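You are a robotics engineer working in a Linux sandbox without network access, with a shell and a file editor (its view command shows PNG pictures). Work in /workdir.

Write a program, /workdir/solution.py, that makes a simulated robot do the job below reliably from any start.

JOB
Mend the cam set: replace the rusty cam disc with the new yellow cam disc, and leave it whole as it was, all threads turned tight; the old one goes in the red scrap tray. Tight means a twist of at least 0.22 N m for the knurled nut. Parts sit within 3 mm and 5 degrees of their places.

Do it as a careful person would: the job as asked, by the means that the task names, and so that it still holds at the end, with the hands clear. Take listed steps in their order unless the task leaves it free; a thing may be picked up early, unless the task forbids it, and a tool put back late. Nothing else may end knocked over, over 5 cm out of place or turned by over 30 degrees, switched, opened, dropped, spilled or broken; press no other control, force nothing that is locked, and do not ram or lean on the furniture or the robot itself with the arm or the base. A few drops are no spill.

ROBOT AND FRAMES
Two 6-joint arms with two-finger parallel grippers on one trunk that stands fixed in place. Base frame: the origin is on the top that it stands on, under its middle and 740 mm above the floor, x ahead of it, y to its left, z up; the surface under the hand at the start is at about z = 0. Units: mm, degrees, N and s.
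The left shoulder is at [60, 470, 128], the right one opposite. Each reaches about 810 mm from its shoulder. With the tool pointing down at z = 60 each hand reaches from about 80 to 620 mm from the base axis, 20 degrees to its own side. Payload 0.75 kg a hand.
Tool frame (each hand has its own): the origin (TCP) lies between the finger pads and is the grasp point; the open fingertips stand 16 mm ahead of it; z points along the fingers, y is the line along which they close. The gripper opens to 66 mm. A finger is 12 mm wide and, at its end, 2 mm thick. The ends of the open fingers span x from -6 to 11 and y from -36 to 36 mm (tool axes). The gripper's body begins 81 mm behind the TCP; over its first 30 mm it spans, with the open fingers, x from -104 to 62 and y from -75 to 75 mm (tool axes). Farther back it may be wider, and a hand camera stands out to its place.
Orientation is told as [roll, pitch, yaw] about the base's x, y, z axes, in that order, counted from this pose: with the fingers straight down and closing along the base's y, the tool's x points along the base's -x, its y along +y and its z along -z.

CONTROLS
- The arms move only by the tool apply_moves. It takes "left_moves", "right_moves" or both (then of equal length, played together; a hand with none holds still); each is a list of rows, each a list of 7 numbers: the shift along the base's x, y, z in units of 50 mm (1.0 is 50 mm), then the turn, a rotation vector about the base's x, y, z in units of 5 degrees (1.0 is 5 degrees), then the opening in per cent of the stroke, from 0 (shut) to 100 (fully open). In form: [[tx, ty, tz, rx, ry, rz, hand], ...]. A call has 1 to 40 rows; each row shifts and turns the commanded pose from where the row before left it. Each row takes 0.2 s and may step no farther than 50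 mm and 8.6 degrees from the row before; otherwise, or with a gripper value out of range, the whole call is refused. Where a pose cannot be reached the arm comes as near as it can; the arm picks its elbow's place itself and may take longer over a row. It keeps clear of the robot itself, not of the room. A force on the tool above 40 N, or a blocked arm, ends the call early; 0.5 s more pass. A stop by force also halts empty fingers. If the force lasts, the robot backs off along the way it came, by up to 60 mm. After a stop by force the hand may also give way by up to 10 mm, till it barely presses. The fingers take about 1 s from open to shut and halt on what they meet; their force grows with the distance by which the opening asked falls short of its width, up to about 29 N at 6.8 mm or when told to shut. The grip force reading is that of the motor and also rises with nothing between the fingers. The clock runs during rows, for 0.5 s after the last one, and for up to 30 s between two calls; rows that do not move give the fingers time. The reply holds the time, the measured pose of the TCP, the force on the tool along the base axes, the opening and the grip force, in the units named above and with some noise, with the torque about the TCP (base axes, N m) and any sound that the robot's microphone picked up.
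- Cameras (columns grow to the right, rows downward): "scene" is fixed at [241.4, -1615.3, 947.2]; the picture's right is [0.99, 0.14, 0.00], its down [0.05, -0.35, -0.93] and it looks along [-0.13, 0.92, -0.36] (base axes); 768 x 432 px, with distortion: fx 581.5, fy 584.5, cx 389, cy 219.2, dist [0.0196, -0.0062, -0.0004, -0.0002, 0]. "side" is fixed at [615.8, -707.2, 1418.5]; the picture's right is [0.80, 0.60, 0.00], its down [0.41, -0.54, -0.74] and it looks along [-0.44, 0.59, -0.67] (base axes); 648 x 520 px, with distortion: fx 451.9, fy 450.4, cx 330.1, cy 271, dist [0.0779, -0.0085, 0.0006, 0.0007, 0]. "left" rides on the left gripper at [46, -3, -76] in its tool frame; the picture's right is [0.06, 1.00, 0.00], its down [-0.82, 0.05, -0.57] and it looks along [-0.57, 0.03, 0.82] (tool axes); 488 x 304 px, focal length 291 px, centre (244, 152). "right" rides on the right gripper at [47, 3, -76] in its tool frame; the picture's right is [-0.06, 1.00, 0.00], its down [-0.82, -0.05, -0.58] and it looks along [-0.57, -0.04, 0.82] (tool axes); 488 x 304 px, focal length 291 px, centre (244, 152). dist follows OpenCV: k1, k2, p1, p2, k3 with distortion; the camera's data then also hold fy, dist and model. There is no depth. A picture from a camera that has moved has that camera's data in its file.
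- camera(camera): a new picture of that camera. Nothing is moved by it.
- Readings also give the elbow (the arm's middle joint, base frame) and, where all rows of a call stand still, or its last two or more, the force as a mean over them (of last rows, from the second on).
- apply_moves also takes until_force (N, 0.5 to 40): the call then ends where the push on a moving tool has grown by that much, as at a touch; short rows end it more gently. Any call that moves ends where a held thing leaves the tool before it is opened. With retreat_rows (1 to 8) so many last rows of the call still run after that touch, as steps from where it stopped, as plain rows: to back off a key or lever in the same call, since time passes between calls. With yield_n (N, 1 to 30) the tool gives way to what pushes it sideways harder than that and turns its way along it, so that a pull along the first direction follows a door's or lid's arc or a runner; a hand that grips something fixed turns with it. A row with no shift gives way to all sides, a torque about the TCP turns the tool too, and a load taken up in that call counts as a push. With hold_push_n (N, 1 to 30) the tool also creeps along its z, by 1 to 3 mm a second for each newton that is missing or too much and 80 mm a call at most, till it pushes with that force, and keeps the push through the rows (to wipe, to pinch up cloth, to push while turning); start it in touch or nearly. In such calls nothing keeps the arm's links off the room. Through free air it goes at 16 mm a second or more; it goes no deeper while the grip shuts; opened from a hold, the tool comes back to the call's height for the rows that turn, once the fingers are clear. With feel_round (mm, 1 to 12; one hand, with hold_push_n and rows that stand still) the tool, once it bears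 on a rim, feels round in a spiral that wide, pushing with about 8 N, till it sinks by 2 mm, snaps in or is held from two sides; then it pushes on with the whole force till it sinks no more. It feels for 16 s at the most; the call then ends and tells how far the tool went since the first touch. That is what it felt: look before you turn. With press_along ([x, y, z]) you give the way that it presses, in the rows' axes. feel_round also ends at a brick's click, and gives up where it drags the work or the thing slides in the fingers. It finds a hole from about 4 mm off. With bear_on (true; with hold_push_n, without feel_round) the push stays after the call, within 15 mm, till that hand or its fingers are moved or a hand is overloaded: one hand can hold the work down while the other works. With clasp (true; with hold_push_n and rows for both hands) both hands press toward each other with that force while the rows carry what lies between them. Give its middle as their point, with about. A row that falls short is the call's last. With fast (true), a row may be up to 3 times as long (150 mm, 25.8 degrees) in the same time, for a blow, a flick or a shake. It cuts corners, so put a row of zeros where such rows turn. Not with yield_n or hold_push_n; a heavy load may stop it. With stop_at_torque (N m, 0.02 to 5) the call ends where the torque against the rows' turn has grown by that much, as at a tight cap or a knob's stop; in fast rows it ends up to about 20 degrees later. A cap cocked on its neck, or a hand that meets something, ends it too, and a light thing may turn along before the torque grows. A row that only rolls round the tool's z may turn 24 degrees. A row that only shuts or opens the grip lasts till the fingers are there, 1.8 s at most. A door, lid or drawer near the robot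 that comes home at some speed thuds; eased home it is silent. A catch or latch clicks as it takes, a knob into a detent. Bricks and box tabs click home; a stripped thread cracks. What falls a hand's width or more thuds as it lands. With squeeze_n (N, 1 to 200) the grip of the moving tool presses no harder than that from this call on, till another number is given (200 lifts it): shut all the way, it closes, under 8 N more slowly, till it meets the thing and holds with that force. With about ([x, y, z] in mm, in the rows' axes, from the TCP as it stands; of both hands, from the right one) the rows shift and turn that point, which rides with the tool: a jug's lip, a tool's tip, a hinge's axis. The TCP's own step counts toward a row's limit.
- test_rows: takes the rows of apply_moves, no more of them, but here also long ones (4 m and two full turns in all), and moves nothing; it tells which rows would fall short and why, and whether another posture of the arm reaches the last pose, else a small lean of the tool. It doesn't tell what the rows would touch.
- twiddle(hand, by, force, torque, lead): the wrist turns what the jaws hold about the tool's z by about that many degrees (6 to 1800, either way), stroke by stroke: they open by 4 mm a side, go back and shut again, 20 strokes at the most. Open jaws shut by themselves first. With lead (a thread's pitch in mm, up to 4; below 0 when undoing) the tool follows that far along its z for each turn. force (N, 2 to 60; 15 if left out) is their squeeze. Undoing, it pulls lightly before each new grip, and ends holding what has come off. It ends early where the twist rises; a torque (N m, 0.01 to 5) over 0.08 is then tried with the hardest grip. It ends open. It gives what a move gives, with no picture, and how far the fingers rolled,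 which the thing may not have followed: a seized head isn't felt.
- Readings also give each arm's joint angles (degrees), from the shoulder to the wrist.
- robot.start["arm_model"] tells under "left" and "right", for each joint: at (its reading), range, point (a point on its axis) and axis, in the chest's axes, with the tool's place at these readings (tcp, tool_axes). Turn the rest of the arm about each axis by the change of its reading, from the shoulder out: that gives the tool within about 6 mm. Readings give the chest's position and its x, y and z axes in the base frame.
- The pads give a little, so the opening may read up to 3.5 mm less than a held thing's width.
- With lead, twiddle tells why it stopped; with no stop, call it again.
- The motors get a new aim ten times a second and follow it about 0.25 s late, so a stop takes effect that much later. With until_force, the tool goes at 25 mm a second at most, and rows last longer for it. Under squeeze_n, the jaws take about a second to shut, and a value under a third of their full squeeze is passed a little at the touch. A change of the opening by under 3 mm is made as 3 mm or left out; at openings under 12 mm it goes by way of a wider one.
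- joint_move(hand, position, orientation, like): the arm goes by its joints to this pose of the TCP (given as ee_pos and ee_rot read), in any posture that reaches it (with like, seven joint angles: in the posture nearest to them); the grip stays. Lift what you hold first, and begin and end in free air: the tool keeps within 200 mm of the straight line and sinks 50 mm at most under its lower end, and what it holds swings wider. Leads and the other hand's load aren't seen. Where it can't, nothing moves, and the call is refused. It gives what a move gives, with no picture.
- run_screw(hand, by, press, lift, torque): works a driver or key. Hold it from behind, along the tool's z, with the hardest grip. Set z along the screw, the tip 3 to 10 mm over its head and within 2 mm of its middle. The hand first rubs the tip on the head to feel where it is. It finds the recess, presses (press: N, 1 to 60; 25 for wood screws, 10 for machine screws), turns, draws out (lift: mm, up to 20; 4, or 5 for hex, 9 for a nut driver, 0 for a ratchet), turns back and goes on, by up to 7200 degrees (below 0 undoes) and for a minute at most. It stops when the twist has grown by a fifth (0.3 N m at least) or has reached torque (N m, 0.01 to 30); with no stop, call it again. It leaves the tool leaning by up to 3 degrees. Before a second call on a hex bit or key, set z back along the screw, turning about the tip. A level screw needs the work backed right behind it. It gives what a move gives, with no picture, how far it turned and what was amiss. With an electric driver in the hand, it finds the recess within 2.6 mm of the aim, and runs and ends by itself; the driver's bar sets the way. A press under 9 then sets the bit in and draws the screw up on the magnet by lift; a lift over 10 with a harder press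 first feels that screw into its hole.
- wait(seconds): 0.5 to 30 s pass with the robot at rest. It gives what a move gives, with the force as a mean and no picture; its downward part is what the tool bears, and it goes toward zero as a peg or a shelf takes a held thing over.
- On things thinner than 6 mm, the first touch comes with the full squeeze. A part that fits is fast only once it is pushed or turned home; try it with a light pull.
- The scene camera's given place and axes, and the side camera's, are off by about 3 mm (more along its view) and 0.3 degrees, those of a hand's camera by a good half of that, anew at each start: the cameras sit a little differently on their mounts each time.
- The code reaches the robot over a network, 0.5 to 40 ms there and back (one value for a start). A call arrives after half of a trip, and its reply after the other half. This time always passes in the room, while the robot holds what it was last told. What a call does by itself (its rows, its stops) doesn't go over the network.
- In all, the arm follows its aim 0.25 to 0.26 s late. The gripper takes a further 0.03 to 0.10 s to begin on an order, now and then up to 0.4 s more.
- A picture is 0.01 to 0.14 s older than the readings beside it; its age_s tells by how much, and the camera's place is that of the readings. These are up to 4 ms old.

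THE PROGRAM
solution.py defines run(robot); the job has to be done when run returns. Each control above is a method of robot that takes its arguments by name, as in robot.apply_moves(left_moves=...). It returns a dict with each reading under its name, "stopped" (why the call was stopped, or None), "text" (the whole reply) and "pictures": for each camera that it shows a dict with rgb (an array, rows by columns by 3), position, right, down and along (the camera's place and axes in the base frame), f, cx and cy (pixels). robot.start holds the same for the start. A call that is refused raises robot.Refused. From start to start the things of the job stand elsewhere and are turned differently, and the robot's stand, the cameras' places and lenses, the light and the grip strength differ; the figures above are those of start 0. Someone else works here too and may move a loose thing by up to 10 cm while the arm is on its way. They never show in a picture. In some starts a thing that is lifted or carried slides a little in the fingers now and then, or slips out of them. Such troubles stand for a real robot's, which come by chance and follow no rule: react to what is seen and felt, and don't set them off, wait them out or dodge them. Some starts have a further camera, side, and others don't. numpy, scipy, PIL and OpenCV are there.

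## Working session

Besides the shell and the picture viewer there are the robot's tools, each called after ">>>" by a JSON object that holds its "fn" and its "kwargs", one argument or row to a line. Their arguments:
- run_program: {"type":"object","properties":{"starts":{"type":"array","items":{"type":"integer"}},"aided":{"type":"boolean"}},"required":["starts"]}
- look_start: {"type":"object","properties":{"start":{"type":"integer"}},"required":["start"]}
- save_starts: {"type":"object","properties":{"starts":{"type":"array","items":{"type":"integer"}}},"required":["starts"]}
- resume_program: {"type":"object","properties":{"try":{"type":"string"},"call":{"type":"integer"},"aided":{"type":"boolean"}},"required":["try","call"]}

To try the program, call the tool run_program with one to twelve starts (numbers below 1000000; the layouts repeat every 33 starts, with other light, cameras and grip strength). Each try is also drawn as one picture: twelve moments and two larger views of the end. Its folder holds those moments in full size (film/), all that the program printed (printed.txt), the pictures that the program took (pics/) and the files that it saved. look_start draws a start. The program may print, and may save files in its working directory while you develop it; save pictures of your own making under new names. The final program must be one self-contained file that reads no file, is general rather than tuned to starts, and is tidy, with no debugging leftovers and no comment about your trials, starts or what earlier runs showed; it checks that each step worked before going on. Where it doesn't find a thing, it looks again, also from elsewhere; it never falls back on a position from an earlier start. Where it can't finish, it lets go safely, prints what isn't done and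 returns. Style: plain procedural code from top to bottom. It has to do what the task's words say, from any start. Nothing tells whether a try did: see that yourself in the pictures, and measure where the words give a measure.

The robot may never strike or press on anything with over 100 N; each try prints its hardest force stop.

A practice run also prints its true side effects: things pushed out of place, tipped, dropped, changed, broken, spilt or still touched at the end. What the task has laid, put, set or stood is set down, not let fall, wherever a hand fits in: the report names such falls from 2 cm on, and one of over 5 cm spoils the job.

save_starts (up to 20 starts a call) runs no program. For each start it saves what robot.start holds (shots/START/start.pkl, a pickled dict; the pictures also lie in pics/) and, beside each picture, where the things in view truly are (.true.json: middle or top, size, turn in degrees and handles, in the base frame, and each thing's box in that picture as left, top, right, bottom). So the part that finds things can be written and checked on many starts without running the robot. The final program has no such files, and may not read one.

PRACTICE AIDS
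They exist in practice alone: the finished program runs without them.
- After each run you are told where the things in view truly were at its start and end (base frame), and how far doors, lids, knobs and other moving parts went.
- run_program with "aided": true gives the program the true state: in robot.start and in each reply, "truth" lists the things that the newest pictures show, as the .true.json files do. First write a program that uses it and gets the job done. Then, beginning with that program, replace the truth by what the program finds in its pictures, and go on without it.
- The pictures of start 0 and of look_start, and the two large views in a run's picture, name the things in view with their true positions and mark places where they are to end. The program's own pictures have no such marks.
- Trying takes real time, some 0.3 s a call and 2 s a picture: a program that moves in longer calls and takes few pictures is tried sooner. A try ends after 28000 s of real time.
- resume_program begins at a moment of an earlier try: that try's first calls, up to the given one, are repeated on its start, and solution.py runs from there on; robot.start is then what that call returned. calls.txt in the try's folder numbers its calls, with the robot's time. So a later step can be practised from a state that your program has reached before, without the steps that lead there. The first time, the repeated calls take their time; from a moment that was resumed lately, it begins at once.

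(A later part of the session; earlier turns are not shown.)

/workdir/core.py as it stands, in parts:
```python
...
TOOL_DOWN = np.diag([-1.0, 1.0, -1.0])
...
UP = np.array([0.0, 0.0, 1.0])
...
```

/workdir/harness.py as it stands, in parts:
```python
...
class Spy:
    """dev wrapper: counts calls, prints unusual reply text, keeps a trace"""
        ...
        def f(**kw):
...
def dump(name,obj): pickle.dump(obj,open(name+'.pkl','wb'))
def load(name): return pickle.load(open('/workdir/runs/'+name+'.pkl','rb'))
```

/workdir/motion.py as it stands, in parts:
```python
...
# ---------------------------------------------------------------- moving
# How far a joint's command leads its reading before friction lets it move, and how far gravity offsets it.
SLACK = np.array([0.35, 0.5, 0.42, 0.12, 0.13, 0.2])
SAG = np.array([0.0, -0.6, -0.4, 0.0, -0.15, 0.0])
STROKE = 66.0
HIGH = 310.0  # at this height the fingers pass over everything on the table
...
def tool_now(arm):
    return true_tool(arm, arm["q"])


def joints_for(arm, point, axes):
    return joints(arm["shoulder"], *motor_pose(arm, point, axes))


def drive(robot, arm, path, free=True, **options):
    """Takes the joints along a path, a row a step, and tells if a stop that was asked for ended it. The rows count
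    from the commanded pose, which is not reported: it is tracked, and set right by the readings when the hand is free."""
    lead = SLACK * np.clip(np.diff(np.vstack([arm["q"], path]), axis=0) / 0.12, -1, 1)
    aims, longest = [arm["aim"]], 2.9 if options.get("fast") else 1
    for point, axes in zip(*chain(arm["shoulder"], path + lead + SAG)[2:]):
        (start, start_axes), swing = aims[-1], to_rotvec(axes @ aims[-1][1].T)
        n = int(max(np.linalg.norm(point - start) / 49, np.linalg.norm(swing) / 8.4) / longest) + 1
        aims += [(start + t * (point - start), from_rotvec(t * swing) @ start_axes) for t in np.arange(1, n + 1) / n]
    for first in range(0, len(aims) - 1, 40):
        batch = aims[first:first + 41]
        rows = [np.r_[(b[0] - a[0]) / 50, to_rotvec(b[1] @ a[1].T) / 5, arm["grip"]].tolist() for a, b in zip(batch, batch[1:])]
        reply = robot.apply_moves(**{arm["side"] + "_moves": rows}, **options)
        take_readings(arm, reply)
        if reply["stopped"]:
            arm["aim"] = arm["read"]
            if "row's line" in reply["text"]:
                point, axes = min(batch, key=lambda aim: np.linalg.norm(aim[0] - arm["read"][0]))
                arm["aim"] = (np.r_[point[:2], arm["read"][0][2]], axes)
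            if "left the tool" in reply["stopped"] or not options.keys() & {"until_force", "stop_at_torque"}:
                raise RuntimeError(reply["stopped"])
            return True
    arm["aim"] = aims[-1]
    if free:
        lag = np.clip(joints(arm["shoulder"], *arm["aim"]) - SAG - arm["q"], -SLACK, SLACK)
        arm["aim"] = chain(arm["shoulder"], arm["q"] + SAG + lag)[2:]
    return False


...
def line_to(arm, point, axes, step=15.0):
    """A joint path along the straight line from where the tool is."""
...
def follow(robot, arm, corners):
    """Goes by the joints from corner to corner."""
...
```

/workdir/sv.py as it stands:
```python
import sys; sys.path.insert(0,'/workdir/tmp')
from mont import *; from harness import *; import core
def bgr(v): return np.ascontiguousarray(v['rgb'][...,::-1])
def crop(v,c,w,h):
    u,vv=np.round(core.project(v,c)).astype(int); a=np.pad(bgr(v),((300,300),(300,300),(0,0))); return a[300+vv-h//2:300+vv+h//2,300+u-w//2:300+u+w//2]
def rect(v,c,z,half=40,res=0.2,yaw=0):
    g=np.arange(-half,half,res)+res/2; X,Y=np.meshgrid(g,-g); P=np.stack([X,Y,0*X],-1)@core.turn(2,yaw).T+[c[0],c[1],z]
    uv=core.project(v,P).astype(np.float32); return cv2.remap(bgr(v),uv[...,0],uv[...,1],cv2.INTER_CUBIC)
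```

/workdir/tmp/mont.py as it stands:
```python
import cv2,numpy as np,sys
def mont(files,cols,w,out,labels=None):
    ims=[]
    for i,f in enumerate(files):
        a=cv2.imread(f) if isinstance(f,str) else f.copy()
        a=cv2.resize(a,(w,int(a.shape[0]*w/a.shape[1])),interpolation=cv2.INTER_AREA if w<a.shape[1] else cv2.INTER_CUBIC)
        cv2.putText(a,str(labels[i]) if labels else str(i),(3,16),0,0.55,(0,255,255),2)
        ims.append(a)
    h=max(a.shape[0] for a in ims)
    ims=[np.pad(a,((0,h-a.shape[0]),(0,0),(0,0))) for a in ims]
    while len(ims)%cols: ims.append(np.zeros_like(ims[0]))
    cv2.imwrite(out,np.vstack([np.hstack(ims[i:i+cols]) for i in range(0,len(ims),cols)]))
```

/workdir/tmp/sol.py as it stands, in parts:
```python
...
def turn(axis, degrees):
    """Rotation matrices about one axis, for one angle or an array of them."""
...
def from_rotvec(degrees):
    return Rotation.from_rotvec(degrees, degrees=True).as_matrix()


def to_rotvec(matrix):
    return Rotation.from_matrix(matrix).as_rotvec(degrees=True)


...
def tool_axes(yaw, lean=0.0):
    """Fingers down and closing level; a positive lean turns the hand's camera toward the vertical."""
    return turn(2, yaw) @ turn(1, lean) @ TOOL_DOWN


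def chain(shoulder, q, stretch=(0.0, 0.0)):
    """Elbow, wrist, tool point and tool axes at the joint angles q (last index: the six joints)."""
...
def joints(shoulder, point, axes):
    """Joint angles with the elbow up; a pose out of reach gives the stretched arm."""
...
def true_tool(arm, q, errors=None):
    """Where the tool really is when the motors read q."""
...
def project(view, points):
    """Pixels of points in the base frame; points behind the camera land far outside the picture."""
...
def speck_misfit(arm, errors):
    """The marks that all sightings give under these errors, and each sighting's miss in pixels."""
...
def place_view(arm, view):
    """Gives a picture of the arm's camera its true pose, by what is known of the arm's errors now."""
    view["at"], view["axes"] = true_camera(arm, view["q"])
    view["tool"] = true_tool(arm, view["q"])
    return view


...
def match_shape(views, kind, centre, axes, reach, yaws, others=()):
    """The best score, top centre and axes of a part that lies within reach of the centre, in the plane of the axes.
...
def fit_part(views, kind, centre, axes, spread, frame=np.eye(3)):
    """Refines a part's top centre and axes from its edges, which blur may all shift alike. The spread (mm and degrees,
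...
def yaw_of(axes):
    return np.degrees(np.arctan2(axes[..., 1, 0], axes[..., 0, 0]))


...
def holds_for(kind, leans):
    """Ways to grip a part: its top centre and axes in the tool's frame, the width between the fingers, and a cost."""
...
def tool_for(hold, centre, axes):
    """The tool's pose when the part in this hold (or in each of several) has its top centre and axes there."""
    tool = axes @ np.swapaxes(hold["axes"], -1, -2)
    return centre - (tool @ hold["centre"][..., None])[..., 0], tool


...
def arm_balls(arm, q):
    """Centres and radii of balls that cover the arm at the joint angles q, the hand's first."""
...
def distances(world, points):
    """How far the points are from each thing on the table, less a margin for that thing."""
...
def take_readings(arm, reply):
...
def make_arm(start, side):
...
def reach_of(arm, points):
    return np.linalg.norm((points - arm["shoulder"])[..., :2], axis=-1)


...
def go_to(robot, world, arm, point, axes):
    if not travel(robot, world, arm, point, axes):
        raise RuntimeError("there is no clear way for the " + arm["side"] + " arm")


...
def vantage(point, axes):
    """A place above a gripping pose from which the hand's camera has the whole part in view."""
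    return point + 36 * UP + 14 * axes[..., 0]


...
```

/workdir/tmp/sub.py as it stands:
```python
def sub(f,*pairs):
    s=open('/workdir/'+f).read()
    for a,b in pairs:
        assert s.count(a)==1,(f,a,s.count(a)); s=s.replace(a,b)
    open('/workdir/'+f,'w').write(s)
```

```bash
cd /workdir && cat > tmp/fr.py <<'EOF'
import sys; sys.path.insert(0,'/workdir')
from harness import *; from job import *
SEG=[]
for run in ['022_start8','019_start8','019_start12','019_start14','019_start27','020_start12']:
    T=load(run+'/trace'); w,_=load((run if run[:3]!='022' else '020_start8')+'/end')
    for arm in w['arms']:
        s=arm['side']; aim=None; seg=[]
        for i,(n,name,kw,r,who) in enumerate(T):
            q0=arm['q']; take_readings(arm,r)
            if name!='apply_moves' or s+'_moves' not in kw: continue
            if aim is None or r['stopped']:
                if len(seg)>6: SEG.append((run,arm['shoulder'],seg))
                aim=arm['read']; seg=[]; aim=chain(arm['shoulder'],arm['q']+SAG)[2:]; continue
            C=[joints(arm['shoulder'],*aim)]
            for row in kw[s+'_moves']: aim=(aim[0]+50*np.array(row[:3]),from_rotvec(5*np.array(row[3:6]))@aim[1]); C.append(joints(arm['shoulder'],*aim))
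            if i+1<len(T) and T[i+1][1]=='wait': take_readings(arm,T[i+1][3])
            C=np.array(C); last=C[-1]-C[max(-4,-len(C))]; d=arm['q']-q0
            mono=np.all(np.diff(C[-4:],axis=0)*np.sign(last)>=0,axis=0)
            ok=mono&(np.abs(last)>2.5)&(np.abs(d)>1)&(arm['q'][2]>50)
            if who[0] in('follow','settle','settle2','park','rise') and ok.any(): seg.append((aim[0],aim[1],arm['q'],np.sign(last)*ok,r[s+'_opening']))
        if len(seg)>6: SEG.append((run,arm['shoulder'],seg))
print(len(SEG),sum(len(s[2]) for s in SEG))
def loads(sh,q):
    e,wr,p,R=chain(sh,q); out=turn(2,q[...,0])[...,0]; f=lambda x:np.sum((x-sh)*out,-1); h=wr+80*R[...,2]
    return np.stack([0*f(h),(f(h)+0.5*f(e))/500,(f(h)-f(e))/300,0*f(h),(f(h)-f(wr))/80,0*f(h)],-1)
DATA=[(sh,*map(np.array,zip(*seg))) for run,sh,seg in SEG]
def res(x,split=False):
    sag,a,b=x[:6],x[6:12],x[12:18]; R=[];M=[]
    for k,(sh,P,A,Q,S,_) in enumerate(DATA):
        o=x[18+6*k:24+6*k]; L=loads(sh,Q); lag=joints(sh,P+o[:3],from_rotvec(o[3:])@A)-Q
        R.append((lag-sag*L-S*(a+b*np.abs(L)))*np.abs(S)); M.append(S!=0)
    if split: return R,M
    return np.r_[np.vstack(R).ravel()/0.15,(x[18:].reshape(-1,6)/[6,6,6,1,1,1]).ravel(),x[:18]/3]
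x=least_squares(res,np.zeros(18+6*len(DATA)),loss='soft_l1').x
print('sag',x[:6],'\na',x[6:12],'\nb',x[12:18]); R,M=res(x,True)
print('rms',np.sqrt((np.vstack(R)**2).sum(0)/np.vstack(M).sum(0)),np.vstack(M).sum(0))
for run in sorted(set(s[0] for s in SEG)):
    k=[i for i,s in enumerate(SEG) if s[0]==run]; r=np.vstack([R[i] for i in k]); S=np.vstack([DATA[i][4] for i in k]); print(run,'slack extra',(r*S).sum(0)/np.abs(S).sum(0),np.abs(S).sum(0))
print(loads(np.zeros(3),np.array([[0,-12,136,0,54,0],[0,15.6,101,0,61,0],[0,32,74,0,72,0],[0,53,35,0,89,0.]])))
EOF
python tmp/fr.py
```

```text
28 356
sag [ 0.   -1.07 -0.65  0.    0.25  0.  ] 
a [ 0.21  0.24 -0.2   0.19  0.1   0.47] 
b [ 0.    0.47  0.84 -0.    1.59 -0.  ]
rms [0.23 0.19 0.31 0.16 0.25 0.26] [103 230 197  25 272 160]
019_start12 slack extra [-0.04 -0.    0.07  0.02  0.04 -0.05] [15. 18. 31.  6. 33. 21.]
019_start14 slack extra [ 0.03  0.05  0.01 -0.02 -0.06  0.03] [24. 44. 48.  5. 49. 34.]
019_start27 slack extra [ 0.    0.1   0.05  0.04  0.   -0.05] [19. 33. 45.  8. 44. 28.]
019_start8 slack extra [-0.01 -0.02 -0.03  0.13  0.06  0.03] [18. 36. 38.  4. 43. 27.]
020_start12 slack extra [-0.07 -0.08  0.05 -0.14 -0.24  0.04] [5. 5. 6. 2. 5. 7.]
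022_start8 slack extra [ 0.04 -0.04 -0.08   nan  0.02  0.  ] [22. 94. 29.  0. 98. 43.]
[[0.   0.49 0.84 0.   0.03 0.  ]
 [0.   0.96 0.91 0.   0.04 0.  ]
 [0.   1.21 0.97 0.   0.03 0.  ]
 [0.   1.44 1.01 0.   0.05 0.  ]]/workdir/tmp/fr.py:38: RuntimeWarning: invalid value encountered in divide
  k=[i for i,s in enumerate(SEG) if s[0]==run]; r=np.vstack([R[i] for i in k]); S=np.vstack([DATA[i][4] for i in k]); print(run,'slack extra',(r*S).sum(0)/np.abs(S).sum(0),np.abs(S).sum(0))
```

```bash
cd /workdir && python - <<'EOF'
import sys; sys.path.insert(0,'tmp')
from sub import sub
sub('motion.py',
('''# How far a joint's command leads its reading before friction lets it move, and how far gravity offsets it.
SLACK = np.array([0.35, 0.5, 0.42, 0.12, 0.13, 0.2])
SAG = np.array([0.0, -0.6, -0.4, 0.0, -0.15, 0.0])
''','''# How far (degrees) each joint tends to miss a small step.
JERK = np.array([0.12, 0.15, 0.15, 0.05, 0.05, 0.05])
'''),
('''def drive(robot, arm, path, free=True, **options):
''','''def softness(q):
    """How far gravity offsets each joint's command from its reading, and how far the command leads before friction gives."""
    elbow, wrist, _, axes = chain(np.zeros(3), q)
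    hand, elbow = (np.sum(point * turn(2, q[..., 0])[..., 0], axis=-1)[..., None] for point in (wrist + 80 * axes[..., 2], elbow))
    load = (hand + 0.5 * elbow) / 500 * np.eye(6)[1] + (hand - elbow) / 300 * np.eye(6)[2]
    return load * [0, -1.07, -0.65, 0, 0, 0], [0.24, 0.2, 0.1, 0.14, 0.13, 0.25] + load * [0, 0.45, 0.4, 0, 0, 0]


def drive(robot, arm, path, free=True, rest=0, **options):
'''),
('''    lead = SLACK * np.clip(np.diff(np.vstack([arm["q"], path]), axis=0) / 0.12, -1, 1)
''','''    path = np.vstack([path] + [path[-1]] * rest)
    sag, slack = softness(path)
    lead = slack * np.clip(np.diff(np.vstack([arm["q"], path]), axis=0) / 0.12, -1, 1)
    lead[len(path) - rest:] = lead[-1 - rest]
'''),
('path + lead + SAG','path + lead + sag'),
('''        lag = np.clip(joints(arm["shoulder"], *arm["aim"]) - SAG - arm["q"], -SLACK, SLACK)
        arm["aim"] = chain(arm["shoulder"], arm["q"] + SAG + lag)[2:]
''','''        sag, slack = softness(arm["q"])
        lag = np.clip(joints(arm["shoulder"], *arm["aim"]) - sag - arm["q"], -slack, slack)
        arm["aim"] = chain(arm["shoulder"], arm["q"] + sag + lag)[2:]
'''),
)
EOF
cat > tmp/exp22.py <<'EOF'
import sys; sys.path.insert(0,'/workdir')
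from dev import *
import itertools
def nudge(arm,point,axes):
    points,turns=true_tool(arm,arm['q']+np.vstack([np.zeros(6),np.eye(6)]))
    poses=np.c_[points-point,1.2*to_rotvec(turns@axes.T)]
    miss,slopes=poses[0],(poses[1:]-poses[0]).T
    found=[]
    for used in itertools.product((0,1),repeat=3):
        used=np.r_[used,1,1,1]
        step=np.linalg.lstsq(slopes*used,-miss,rcond=None)[0]
        found.append((np.sum((slopes@step+miss)**2)+np.sum((slopes*used*JERK)**2),*step))
    return arm['q']+min(found)[1:]
def settle2(robot,arm,point,axes,within,L,mode):
    for k in range(9):
        now,now_axes=tool_now(arm); L.append(now-point)
        off=max(np.linalg.norm(now-point),np.linalg.norm(to_rotvec(now_axes@axes.T))*(0.6 if mode else 1))
        if off<within*(1+0.12*k): return
        path=line_to(arm,point,axes) if off>16 or mode==0 else nudge(arm,point,axes)[None]
        drive(robot,arm,path,rest=1)
def run(robot):
    world,n=load(RUN+'/end'); robot=Spy(robot,n); arm=world['worker']
    for a in world['arms']: take_readings(a,robot.start)
    rng=np.random.default_rng(1); out={}
    for r in (230,400,480,540):
        for mode in (0,1):
            E=[]
            for t in range(10):
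                p=arm['shoulder']*[1,1,0]+turn(2,rng.uniform(-3,3))@[r+rng.uniform(-8,8),0,60]; R=tool_axes(rng.uniform(-30,30))
                follow(robot,arm,[joints_for(arm,vantage(p,R),R)]) if t or r>230 or mode else go_to(robot,world,arm,vantage(p,R),R)
                e0=tool_now(arm)[0]-vantage(p,R); L1=[];L2=[]
                settle2(robot,arm,p+13*UP,R,1.4,L1,mode); settle2(robot,arm,p,R,0.9,L2,mode); calls=len(L1)+len(L2)-2
                take_readings(arm,robot.wait(seconds=0.5)); e=tool_now(arm)[0]-p; a=np.linalg.norm(to_rotvec(tool_now(arm)[1]@R.T))
                E.append([calls,np.linalg.norm(e[:2]),abs(e[2]),a,min(l[2] for l in L2),max(np.linalg.norm(l[:2]) for l in L2),e0[2],L1[1][2]]); out[r,mode,t]=(L1,L2)
            E=np.array(E); print(r,mode,'calls,xy,z,ang,minz,maxxy,vant z,first z: mean',E.mean(0),'worst',np.abs(E).max(0))
    dump('out',out); dump('trace',robot.trace)
EOF
```

```text
(no output)
```

>>> {"fn": "resume_program", "kwargs": {
  "try": "020_start8",
  "call": 51
}}

```text
start 8: the program ran to its end; ended at 500 s after 438 calls; force stops 0; side effects: none; picture: runs/023_start8/film.png
truly, at the start (base frame, mm): blue cam disc middle [192.0, -157.0, 34.0], turned -45.0 degrees; cam spacer middle [191.0, -165.0, 43.0], turned -45.0 degrees; yellow cam disc middle [265.0, -26.0, 4.0], turned -166.0 degrees; green cam disc middle [191.0, -165.0, 70.0], turned -45.0 degrees; cam spacer middle [191.0, -165.0, 79.0], turned -45.0 degrees; red cam disc middle [191.0, -170.0, 88.0], turned -45.0 degrees; thrust collar middle [191.0, -165.0, 96.0], turned -46.0 degrees; knurled nut middle [191.0, -165.0, 107.0], turned -45.0 degrees; rusty cam disc middle [196.0, -170.0, 52.0], turned -45.0 degrees; scrap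 top [388.0, -351.0, 4.0], turned -45.0 degrees; red scrap tray middle [388.0, -351.0, 15.0], turned -45.0 degrees
truly, at the end (base frame, mm): blue cam disc middle [192.0, -157.0, 34.0], turned -45.0 degrees; cam spacer middle [191.0, -165.0, 43.0], turned -45.0 degrees; yellow cam disc middle [265.0, -26.0, 4.0], turned -166.0 degrees; green cam disc middle [191.0, -165.0, 70.0], turned -45.0 degrees; cam spacer middle [191.0, -165.0, 79.0], turned -45.0 degrees; red cam disc middle [191.0, -170.0, 88.0], turned -45.0 degrees; thrust collar middle [191.0, -165.0, 96.0], turned -46.0 degrees; knurled nut middle [191.0, -165.0, 107.0], turned -45.0 degrees; rusty cam disc middle [196.0, -170.0, 52.0], turned -45.0 degrees; scrap top [388.0, -351.0, 4.0], turned -45.0 degrees; red scrap tray middle [388.0, -351.0, 15.0], turned -45.0 degrees; leaflet middle [499.0, -7.0, 133.0], turned -45.0 degrees
230 0 calls,xy,z,ang,minz,maxxy,vant z,first z: mean [ 3.3   0.44  0.4   0.23 -0.83  1.01  0.05  0.11] worst [6.   0.77 1.08 0.38 1.73 2.22 1.11 0.97]
230 1 calls,xy,z,ang,minz,maxxy,vant z,first z: mean [ 2.8   0.5   0.32  0.31 -0.18  1.03 -0.11 -0.05] worst [4.   0.78 0.76 0.55 0.79 1.29 1.09 1.02]
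400 0 calls,xy,z,ang,minz,maxxy,vant z,first z: mean [ 3.7   0.45  0.45  0.16 -0.78  1.06 -0.43  0.88] worst [6.   0.81 1.   0.29 1.7  2.18 1.44 1.53]
400 1 calls,xy,z,ang,minz,maxxy,vant z,first z: mean [ 2.6   0.54  0.48  0.34 -0.01  1.07 -0.47  0.3 ] worst [4.   0.87 0.84 0.59 1.12 1.45 1.44 0.93]
480 0 calls,xy,z,ang,minz,maxxy,vant z,first z: mean [ 3.6   0.4   0.46  0.23 -0.87  1.11 -0.57  1.  ] worst [6.   0.6  1.05 0.35 1.79 1.68 1.76 2.42]
480 1 calls,xy,z,ang,minz,maxxy,vant z,first z: mean [ 3.2   0.5   0.6   0.48 -0.53  1.03 -1.33  0.84] worst [5.   1.08 0.95 1.01 2.23 1.98 2.57 2.29]
540 0 calls,xy,z,ang,minz,maxxy,vant z,first z: mean [ 4.4   0.67  0.48  0.17 -1.66  1.58 -1.34  0.86] worst [9.   0.98 0.93 0.29 5.92 3.01 4.15 3.38]
540 1 calls,xy,z,ang,minz,maxxy,vant z,first z: mean [ 4.2   0.52  0.52  0.63 -1.14  1.15 -1.35  0.42] worst [10.    1.01  0.99  0.95  3.98  2.26  4.15  2.91]
```

```bash
cd /workdir; grep -v 'head pan' runs/019_start12/log.txt | tail -32 | cut -c1-160; python - <<'EOF'
import sys; sys.path.insert(0,'/workdir')
from harness import *; from job import *
w,n=load('019_start12/end'); part=w['parts'][-1]; arm=w['arms'][0]; print(part['centre'],yaw_of(part['axes']),reach_of(arm,part['centre']),w['stack'],w['leaflet'],w['tray'])
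for lean in (-24,-36,-45):
    holds=holds_for('yellow',[lean]); P,R=tool_for(holds,part['centre'],part['axes'])
    for k in range(len(P)):
        row=[]
        for share in (0,1):
            q=joints_for(arm,P[k]+share*(vantage(P[k],R[k])-P[k]),R[k]); c,r=arm_balls(arm,q); g=dict(distances(w,c),table=c[:,2]-6)
            g={n:(v-r)[8 if n in('table','tray',part['name']) and not share else 0:].min() for n,v in g.items()}; m=min(g,key=g.get); row+=[np.round(q),m,round(g[m])]
        if row[0][2]>20: print(lean,round(yaw_of(R[k]@TOOL_DOWN)),holds['width'][k].round(),*row)
EOF
```

```text
    feel_down f=5 h=3.7 xy=[-1.7  -3.84]
    feel_down f=9 h=3.6 xy=[-2.53 -4.07]
    spot_part #17 green r14 d=[-0.27 -5.12  0.03] yaw=-3.8 tilt=0.0 q=0.86
    park right at [ 519.53 -324.  ]
== 7 take off the lower spacer call 172 t=232.2
    shut_on True w=32.4 op=30.4 d=[ 1.86 -0.95  1.02]
    feel_down f=5 h=2.8 xy=[1.14 0.19]
    feel_down f=9 h=3.1 xy=[6.28 0.92]
    spot_part #18 spacer r14 d=[5.89 1.26 0.  ] yaw=0.0 tilt=0.0 q=0.94
    park right at [ 501.13 -407.22]
== 8 take off the rusty cam disc call 190 t=254.7
rusty cam disc: the hand is held back
    shut_on True w=51.7 op=50.4 d=[-0.27  1.02 -0.17]
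    feel_down f=5 h=-1.4 xy=[0.73 2.66]
    spot_part #19 rusty r14 d=[ 0.69  1.56 -0.01] yaw=-0.2 tilt=0.0 q=0.96
    park right at [-136.87  -52.29]
== 9 put on the yellow cam disc call 215 t=289.1
    match_shape #20 yellow 0.87 [451.  -11.5   8. ] yaw 165
    spot_part #21 yellow r29 d=[4.99 2.52 0.03] yaw=159.5 tilt=0.0 q=0.93
    learn_from left False n=33 links=0 e=[ 0.    0.21  0.15  0.39 -2.14 -0.55]
    learn_from left True n=35 links=12 e=[ 0.    0.4   0.1   0.19 -2.13 -0.42]
    learn_from left True n=36 links=12 e=[-0.    0.6  -0.71  0.44 -1.54 -0.77]
    learn_from left True n=32 links=17 e=[ 0.    0.39 -0.29  0.59 -1.97 -1.14]
    learn_from left True n=26 links=15 e=[ 0.    0.22  0.65  0.47 -2.77 -0.8 ]
    spot_part #26 yellow r14 d=[17.6  -6.29 -0.01] yaw=2.2 tilt=0.0 q=0.81
yellow cam disc: no hand can get at it
yellow cam disc: no hand can get at it
yellow cam disc: no hand can get at it
yellow cam disc: no hand can get at it
yellow cam disc: no hand can get at it
yellow cam disc: no hand can get at it
yellow cam disc: no hand can get at it
[473.59 -15.27   8.03] 161.64962547381333 637.6844515605011 [332.97 -60.04   0.  ] [ 212.01 -231.64  135.36] [140. 110. 138.]
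-24 -108 59.0 [-43.  62.  31. -23.  80.  69.] leaflet -18 [-42.  59.  31. -23.  83.  69.] yellow cam disc 15
-24 -98 59.0 [-44.  57.  41. -21.  71.  61.] leaflet -18 [-43.  53.  43. -21.  74.  61.] yellow cam disc 15
-24 -88 59.0 [-45.  53.  48. -19.  65.  51.] leaflet -18 [-44.  49.  51. -19.  67.  51.] yellow cam disc 15
-24 -78 59.0 [-46.  50.  53. -16.  59.  40.] leaflet -18 [-45.  46.  56. -16.  61.  40.] yellow cam disc 15
-24 -28 52.0 [-53.  48.  58.  12.  55. -30.] leaflet -18 [-54.  43.  61.  12.  57. -30.] table 16
-24 -18 52.0 [-55.  50.  54.  16.  60. -42.] leaflet -18 [-55.  46.  57.  16.  62. -43.] table 16
-24 -8 52.0 [-56.  53.  49.  19.  66. -53.] leaflet -18 [-57.  49.  51.  19.  68. -53.] table 16
-36 -118 59.0 [-39.  66.  27. -36.  84.  84.] leaflet -18 [-38.  64.  25. -36.  88.  83.] yellow cam disc 8
-36 -108 59.0 [-39.  57.  45. -37.  71.  81.] leaflet -18 [-38.  54.  45. -36.  73.  80.] yellow cam disc 8
-36 -98 59.0 [-40.  52.  55. -37.  60.  75.] leaflet -18 [-39.  48.  57. -36.  63.  74.] yellow cam disc 8
-36 -88 59.0 [-42.  48.  63. -35.  51.  66.] leaflet -18 [-41.  44.  65. -35.  53.  66.] yellow cam disc 8
-36 -78 59.0 [-44.  45.  69. -32.  42.  55.] leaflet -18 [-43.  40.  71. -31.  45.  55.] yellow cam disc 8
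-36 -28 52.0 [-55.  42.  73.  27.  37. -45.] leaflet -18 [-56.  38.  75.  26.  39. -44.] table 10
-36 -18 52.0 [-57.  45.  69.  33.  44. -58.] leaflet -18 [-58.  41.  71.  32.  47. -58.] table 10
-36 -8 52.0 [-59.  48.  63.  35.  53. -68.] leaflet -18 [-60.  44.  64.  35.  55. -68.] table 10
-45 -118 59.0 [-36.  65.  33. -46.  81.  91.] leaflet -18 [-35.  63.  33. -46.  84.  90.] yellow cam disc 3
-45 -108 59.0 [-37.  56.  51. -48.  68.  90.] leaflet -18 [-36.  53.  51. -47.  70.  89.] yellow cam disc 3
-45 -98 59.0 [-38.  50.  62. -50.  56.  87.] leaflet -18 [-37.  47.  63. -49.  58.  86.] yellow cam disc 3
-45 -88 59.0 [-40.  46.  71. -52.  45.  83.] leaflet -18 [-39.  42.  72. -51.  47.  81.] yellow cam disc 3
-45 -78 59.0 [-42.  43.  77. -53.  35.  76.] leaflet -18 [-41.  39.  79. -50.  37.  74.] yellow cam disc 3
-45 -28 52.0 [-57.  40.  82.  51.  28. -69.] leaflet -18 [-57.  36.  84.  48.  30. -66.] table 5
-45 -18 52.0 [-59.  43.  77.  52.  38. -78.] leaflet -18 [-60.  39.  79.  50.  40. -76.] stack 1
-45 -8 52.0 [-61.  46.  70.  51.  48. -84.] leaflet -18 [-62.  43.  71.  50.  50. -82.] stack -3
```

```bash
cd /workdir && cat > tmp/cov.py <<'EOF'
import sys; sys.path.insert(0,'/workdir')
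from harness import *; from job import *
for run in sys.argv[1:]:
    w,n=load(run+'/end'); arm=w['worker']; V=[v for v in load(run+'/views') if v['side']==arm['side'] and v['step']==1]
    if run[:3]=='020': V=V[1::2]
    for px in (0.6,0.3,0.15):
        def misfit(e):
            miss=speck_misfit(arm,e)[1]/px; miss/=(1+np.sum(miss**2,axis=1,keepdims=True))**0.25; return np.r_[miss.ravel(),e/ERROR_SPREAD]
        r=least_squares(misfit,arm['errors'],x_scale=ERROR_SPREAD); C=np.linalg.inv(r.jac.T@r.jac); arm['errors']=r.x
        views=[place_view(arm,v) for v in V]
        _,top,ax=match_shape(views,'nut',w['stack']+114*UP,np.eye(3),20,[0]); top=fit_part(views,'nut',top,ax,[3,3,1,.05,.05,.01])[0]
        q=joints_for(arm,top-20*UP,tool_axes(60)); f=lambda e:true_tool(arm,q,e)[0][2]
        g=np.array([(f(r.x+1e-3*s)-f(r.x))/1e-3 for s in np.eye(21)])
        print(run,px,'mount',r.x[10:16],'sd',np.sqrt(np.diag(C))[10:16],'nut',top,'tool z sd %.2f'%np.sqrt(g@C@g),'read z',chain(arm['shoulder'],joints_for(arm,top*[1,1,0]+94*UP,tool_axes(60)))[2][2].round(1))
EOF
python tmp/cov.py 020_start12 020_start8 019_start14 019_start27
python - <<'EOF'
import sys; sys.path.insert(0,'/workdir')
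from sv import *
ims=[]
for s in (0,8,12,14):
    st=pickle.load(open(f'/workdir/shots/{s}/start.pkl','rb')); a=bgr(st['pictures']['right'])
    ims.append(np.hstack([cv2.resize(a[70:130,125:175],None,fx=6,fy=6,interpolation=cv2.INTER_CUBIC),cv2.resize(a[60:120,325:375],None,fx=6,fy=6,interpolation=cv2.INTER_CUBIC)]))
cv2.imwrite('/workdir/tmp/o.png',np.vstack([np.hstack(ims[:2]),np.hstack(ims[2:])]))
EOF
```

```text
020_start12 0.6 mount [-0.23 -1.1  -0.32 -0.02  0.12  0.02] sd [0.62 0.6  1.41 0.08 0.11 0.25] nut [337.8  -62.   112.86] tool z sd 1.57 read z 91.8
020_start12 0.3 mount [-0.32 -1.18 -0.51 -0.03  0.13  0.02] sd [0.41 0.38 1.1  0.05 0.07 0.25] nut [337.75 -62.03 112.95] tool z sd 1.19 read z 92.0
020_start12 0.15 mount [-0.37 -1.19 -0.6  -0.03  0.14  0.02] sd [0.26 0.28 0.91 0.03 0.04 0.25] nut [337.73 -62.04 113.02] tool z sd 0.99 read z 92.1
020_start8 0.6 mount [ 1.7   0.3  -3.31 -0.    0.09 -0.02] sd [0.51 0.58 1.16 0.09 0.09 0.25] nut [ 188.75 -167.5   112.87] tool z sd 1.13 read z 93.8
020_start8 0.3 mount [ 1.67  0.3  -3.88 -0.01  0.11 -0.02] sd [0.3  0.38 0.94 0.05 0.05 0.25] nut [ 188.83 -167.26  113.14] tool z sd 0.97 read z 94.1
020_start8 0.15 mount [ 1.63  0.29 -4.01 -0.01  0.12 -0.02] sd [0.18 0.28 0.82 0.03 0.03 0.25] nut [ 188.96 -167.11  113.15] tool z sd 0.88 read z 94.1
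019_start14 0.6 mount [ 0.08 -1.38  0.57  0.08 -0.19  0.02] sd [0.55 0.5  1.08 0.07 0.09 0.25] nut [ 99.71 -33.97 113.62] tool z sd 1.17 read z 94.1
019_start14 0.3 mount [ 0.3  -1.44  0.59  0.07 -0.23  0.02] sd [0.34 0.34 0.88 0.04 0.06 0.25] nut [ 99.72 -33.98 113.47] tool z sd 0.96 read z 94.2
019_start14 0.15 mount [ 0.42 -1.5   0.51  0.07 -0.26  0.02] sd [0.22 0.26 0.76 0.03 0.04 0.25] nut [ 99.75 -34.1  113.36] tool z sd 0.84 read z 94.4
019_start27 0.6 mount [-2.29  0.52 -0.46 -0.02 -0.24 -0.01] sd [0.45 0.58 1.17 0.09 0.08 0.25] nut [322.46  76.94 112.46] tool z sd 1.30 read z 95.8
019_start27 0.3 mount [-2.24  0.55 -0.39 -0.02 -0.26 -0.01] sd [0.28 0.38 0.96 0.05 0.05 0.25] nut [322.34  77.14 112.3 ] tool z sd 1.03 read z 96.0
019_start27 0.15 mount [-2.23  0.58 -0.27 -0.01 -0.26 -0.01] sd [0.18 0.27 0.84 0.03 0.03 0.25] nut [322.22  77.37 112.2 ] tool z sd 0.90 read z 96.2
```

View /workdir/tmp/o.png

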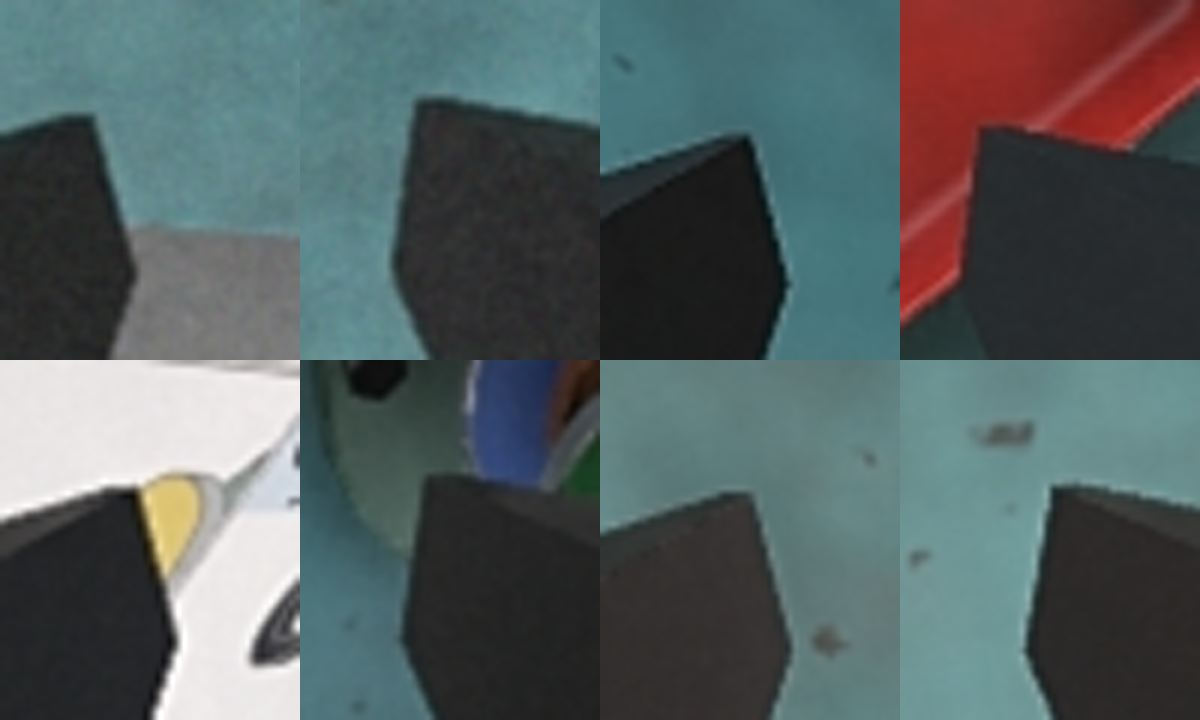

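```bash
cd /workdir && cat > tmp/tip.py <<'EOF'
import sys,pickle; sys.path.insert(0,'/workdir')
from harness import *; from job import *
def camera_in_tool(arm,e): return {"at":arm["mount"][0]+e[10:13],"axes":from_rotvec(e[13:16])@arm["mount"][1],"focal":arm["focal"],"centre":np.array([244.,152]),"dist":None}
def tip_pixels(arm,light,e):
    cam=camera_in_tool(arm,e); ys=np.arange(26,40,0.05)
    pts=np.array([[[(x,side*y,16) for y in ys] for x in (1.5,2.75,4)] for side in (1,-1)])
    uv=project(cam,pts).astype(np.float32); out=[]
    for k in range(2):
        prof=cv2.remap(cv2.GaussianBlur(light,(0,0),0.8),uv[k,...,0],uv[k,...,1],cv2.INTER_LINEAR).mean(0)
        drop=(prof[:-24]-prof[24:])/(prof[24:]+30); i=np.argmax(drop); d=prof[i:i+25]; a,b=prof[max(i-6,0)],prof[min(i+30,len(prof)-1)]
        j=i+np.argmin(np.abs(d-(a+b)/2)); out.append(uv[k,1,j])
    return np.array(out),drop.max()
def tip_y(arm,px,e):
    cam=camera_in_tool(arm,e); rays=np.c_[(px-cam['centre'])/cam['focal'],[1,1]]@cam['axes'].T
    return (cam['at']+rays*(16-cam['at'][2])/rays[:,2:])[:,1]
if __name__=='__main__':
  Y=[]
  for s in range(33):
    st=pickle.load(open(f'shots/{s}/start.pkl','rb'))
    for side in ('left','right'):
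        arm=make_arm(st,side); px,c=tip_pixels(arm,st['pictures'][side]['rgb'].astype(np.float32).mean(-1),arm['errors']); y=tip_y(arm,px,arm['errors']); Y.append([(y[0]+y[1])/2,(y[0]-y[1])/2,st[side+'_opening'],*arm['mount'][0]])
  Y=np.array(Y); print('mid,half,opening,mount: mean',Y.mean(0),'median',np.median(Y,0),'sd',Y.std(0)); print(np.sort(Y[:,1]))
  for run in sys.argv[1:]:
    w,n=load(run+'/end')
    for arm in w['arms']:
        if not arm['tuned']: continue
        def misfit(e):
            miss=speck_misfit(arm,e)[1]/0.25; miss/=(1+np.sum(miss**2,axis=1,keepdims=True))**0.25; return np.r_[miss.ravel(),e/ERROR_SPREAD]
        e=least_squares(misfit,arm['errors'],x_scale=ERROR_SPREAD).x
        V=[v for v in load(run+'/views') if v['side']==arm['side']][:8]
        px,c=tip_pixels(arm,np.mean([v['rgb'].astype(np.float32).mean(-1) for v in V],0),e); y=tip_y(arm,px,e); y0=tip_y(arm,px,0*e)
        print(run,arm['side'],'raw mid %.2f half %.2f'%((y0[0]+y0[1])/2,(y0[0]-y0[1])/2),'| fitted mid %.2f half %.2f'%((y[0]+y[1])/2,(y[0]-y[1])/2),e[10:16])
EOF
python tmp/tip.py 020_start12 020_start8 019_start14 019_start27 017_start0
```

```text
mid,half,opening,mount: mean [  0.24  32.74  65.98  46.48   0.33 -75.87] median [  0.19  32.72  66.    46.45   0.34 -75.87] sd [1.06 0.71 0.07 0.61 2.77 0.51]
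[30.3  31.22 31.47 31.57 31.62 31.68 31.8  31.95 32.05 32.05 32.1  32.17 32.18 32.23 32.25 32.38 32.38 32.4  32.42 32.43 32.5  32.53 32.55 32.55 32.57 32.6  32.63 32.65 32.65 32.65 32.67 32.68 32.7
 32.75 32.75 32.75 32.75 32.85 32.9  32.92 32.92 32.95 33.05 33.05 33.12 33.13 33.13 33.2  33.23 33.25 33.27 33.3  33.3  33.32 33.35 33.35 33.4  33.42 33.45 33.58 33.62 33.67 33.75 33.93 34.12 34.63]
020_start12 right raw mid 1.48 half 32.72 | fitted mid 0.33 half 32.88 [-0.34 -1.18 -0.54 -0.03  0.13  0.02]
020_start8 right raw mid 0.46 half 31.26 | fitted mid 0.68 half 32.58 [ 1.66  0.29 -3.95 -0.01  0.11 -0.02]
019_start14 left raw mid 1.59 half 33.07 | fitted mid -0.10 half 32.90 [-1.56 -1.8   0.51 -0.08 -0.04  0.02]
019_start14 right raw mid 2.17 half 33.17 | fitted mid 0.57 half 33.03 [ 0.34 -1.46  0.58  0.07 -0.24  0.02]
019_start27 left raw mid -0.40 half 32.81 | fitted mid 0.20 half 33.00 [-2.23  0.55 -0.36 -0.02 -0.26 -0.01]
019_start27 right raw mid -1.75 half 33.10 | fitted mid 0.40 half 33.50 [-0.96  1.89 -1.02 -0.18 -0.16 -0.01]
017_start0 left raw mid 1.85 half 33.41 | fitted mid 0.50 half 33.30 [-0.16 -1.26  0.33  0.04 -0.03  0.02]
017_start0 right raw mid -0.15 half 33.58 | fitted mid 0.70 half 33.40 [-1.62  0.9   0.56  0.05 -0.08 -0.03]
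```

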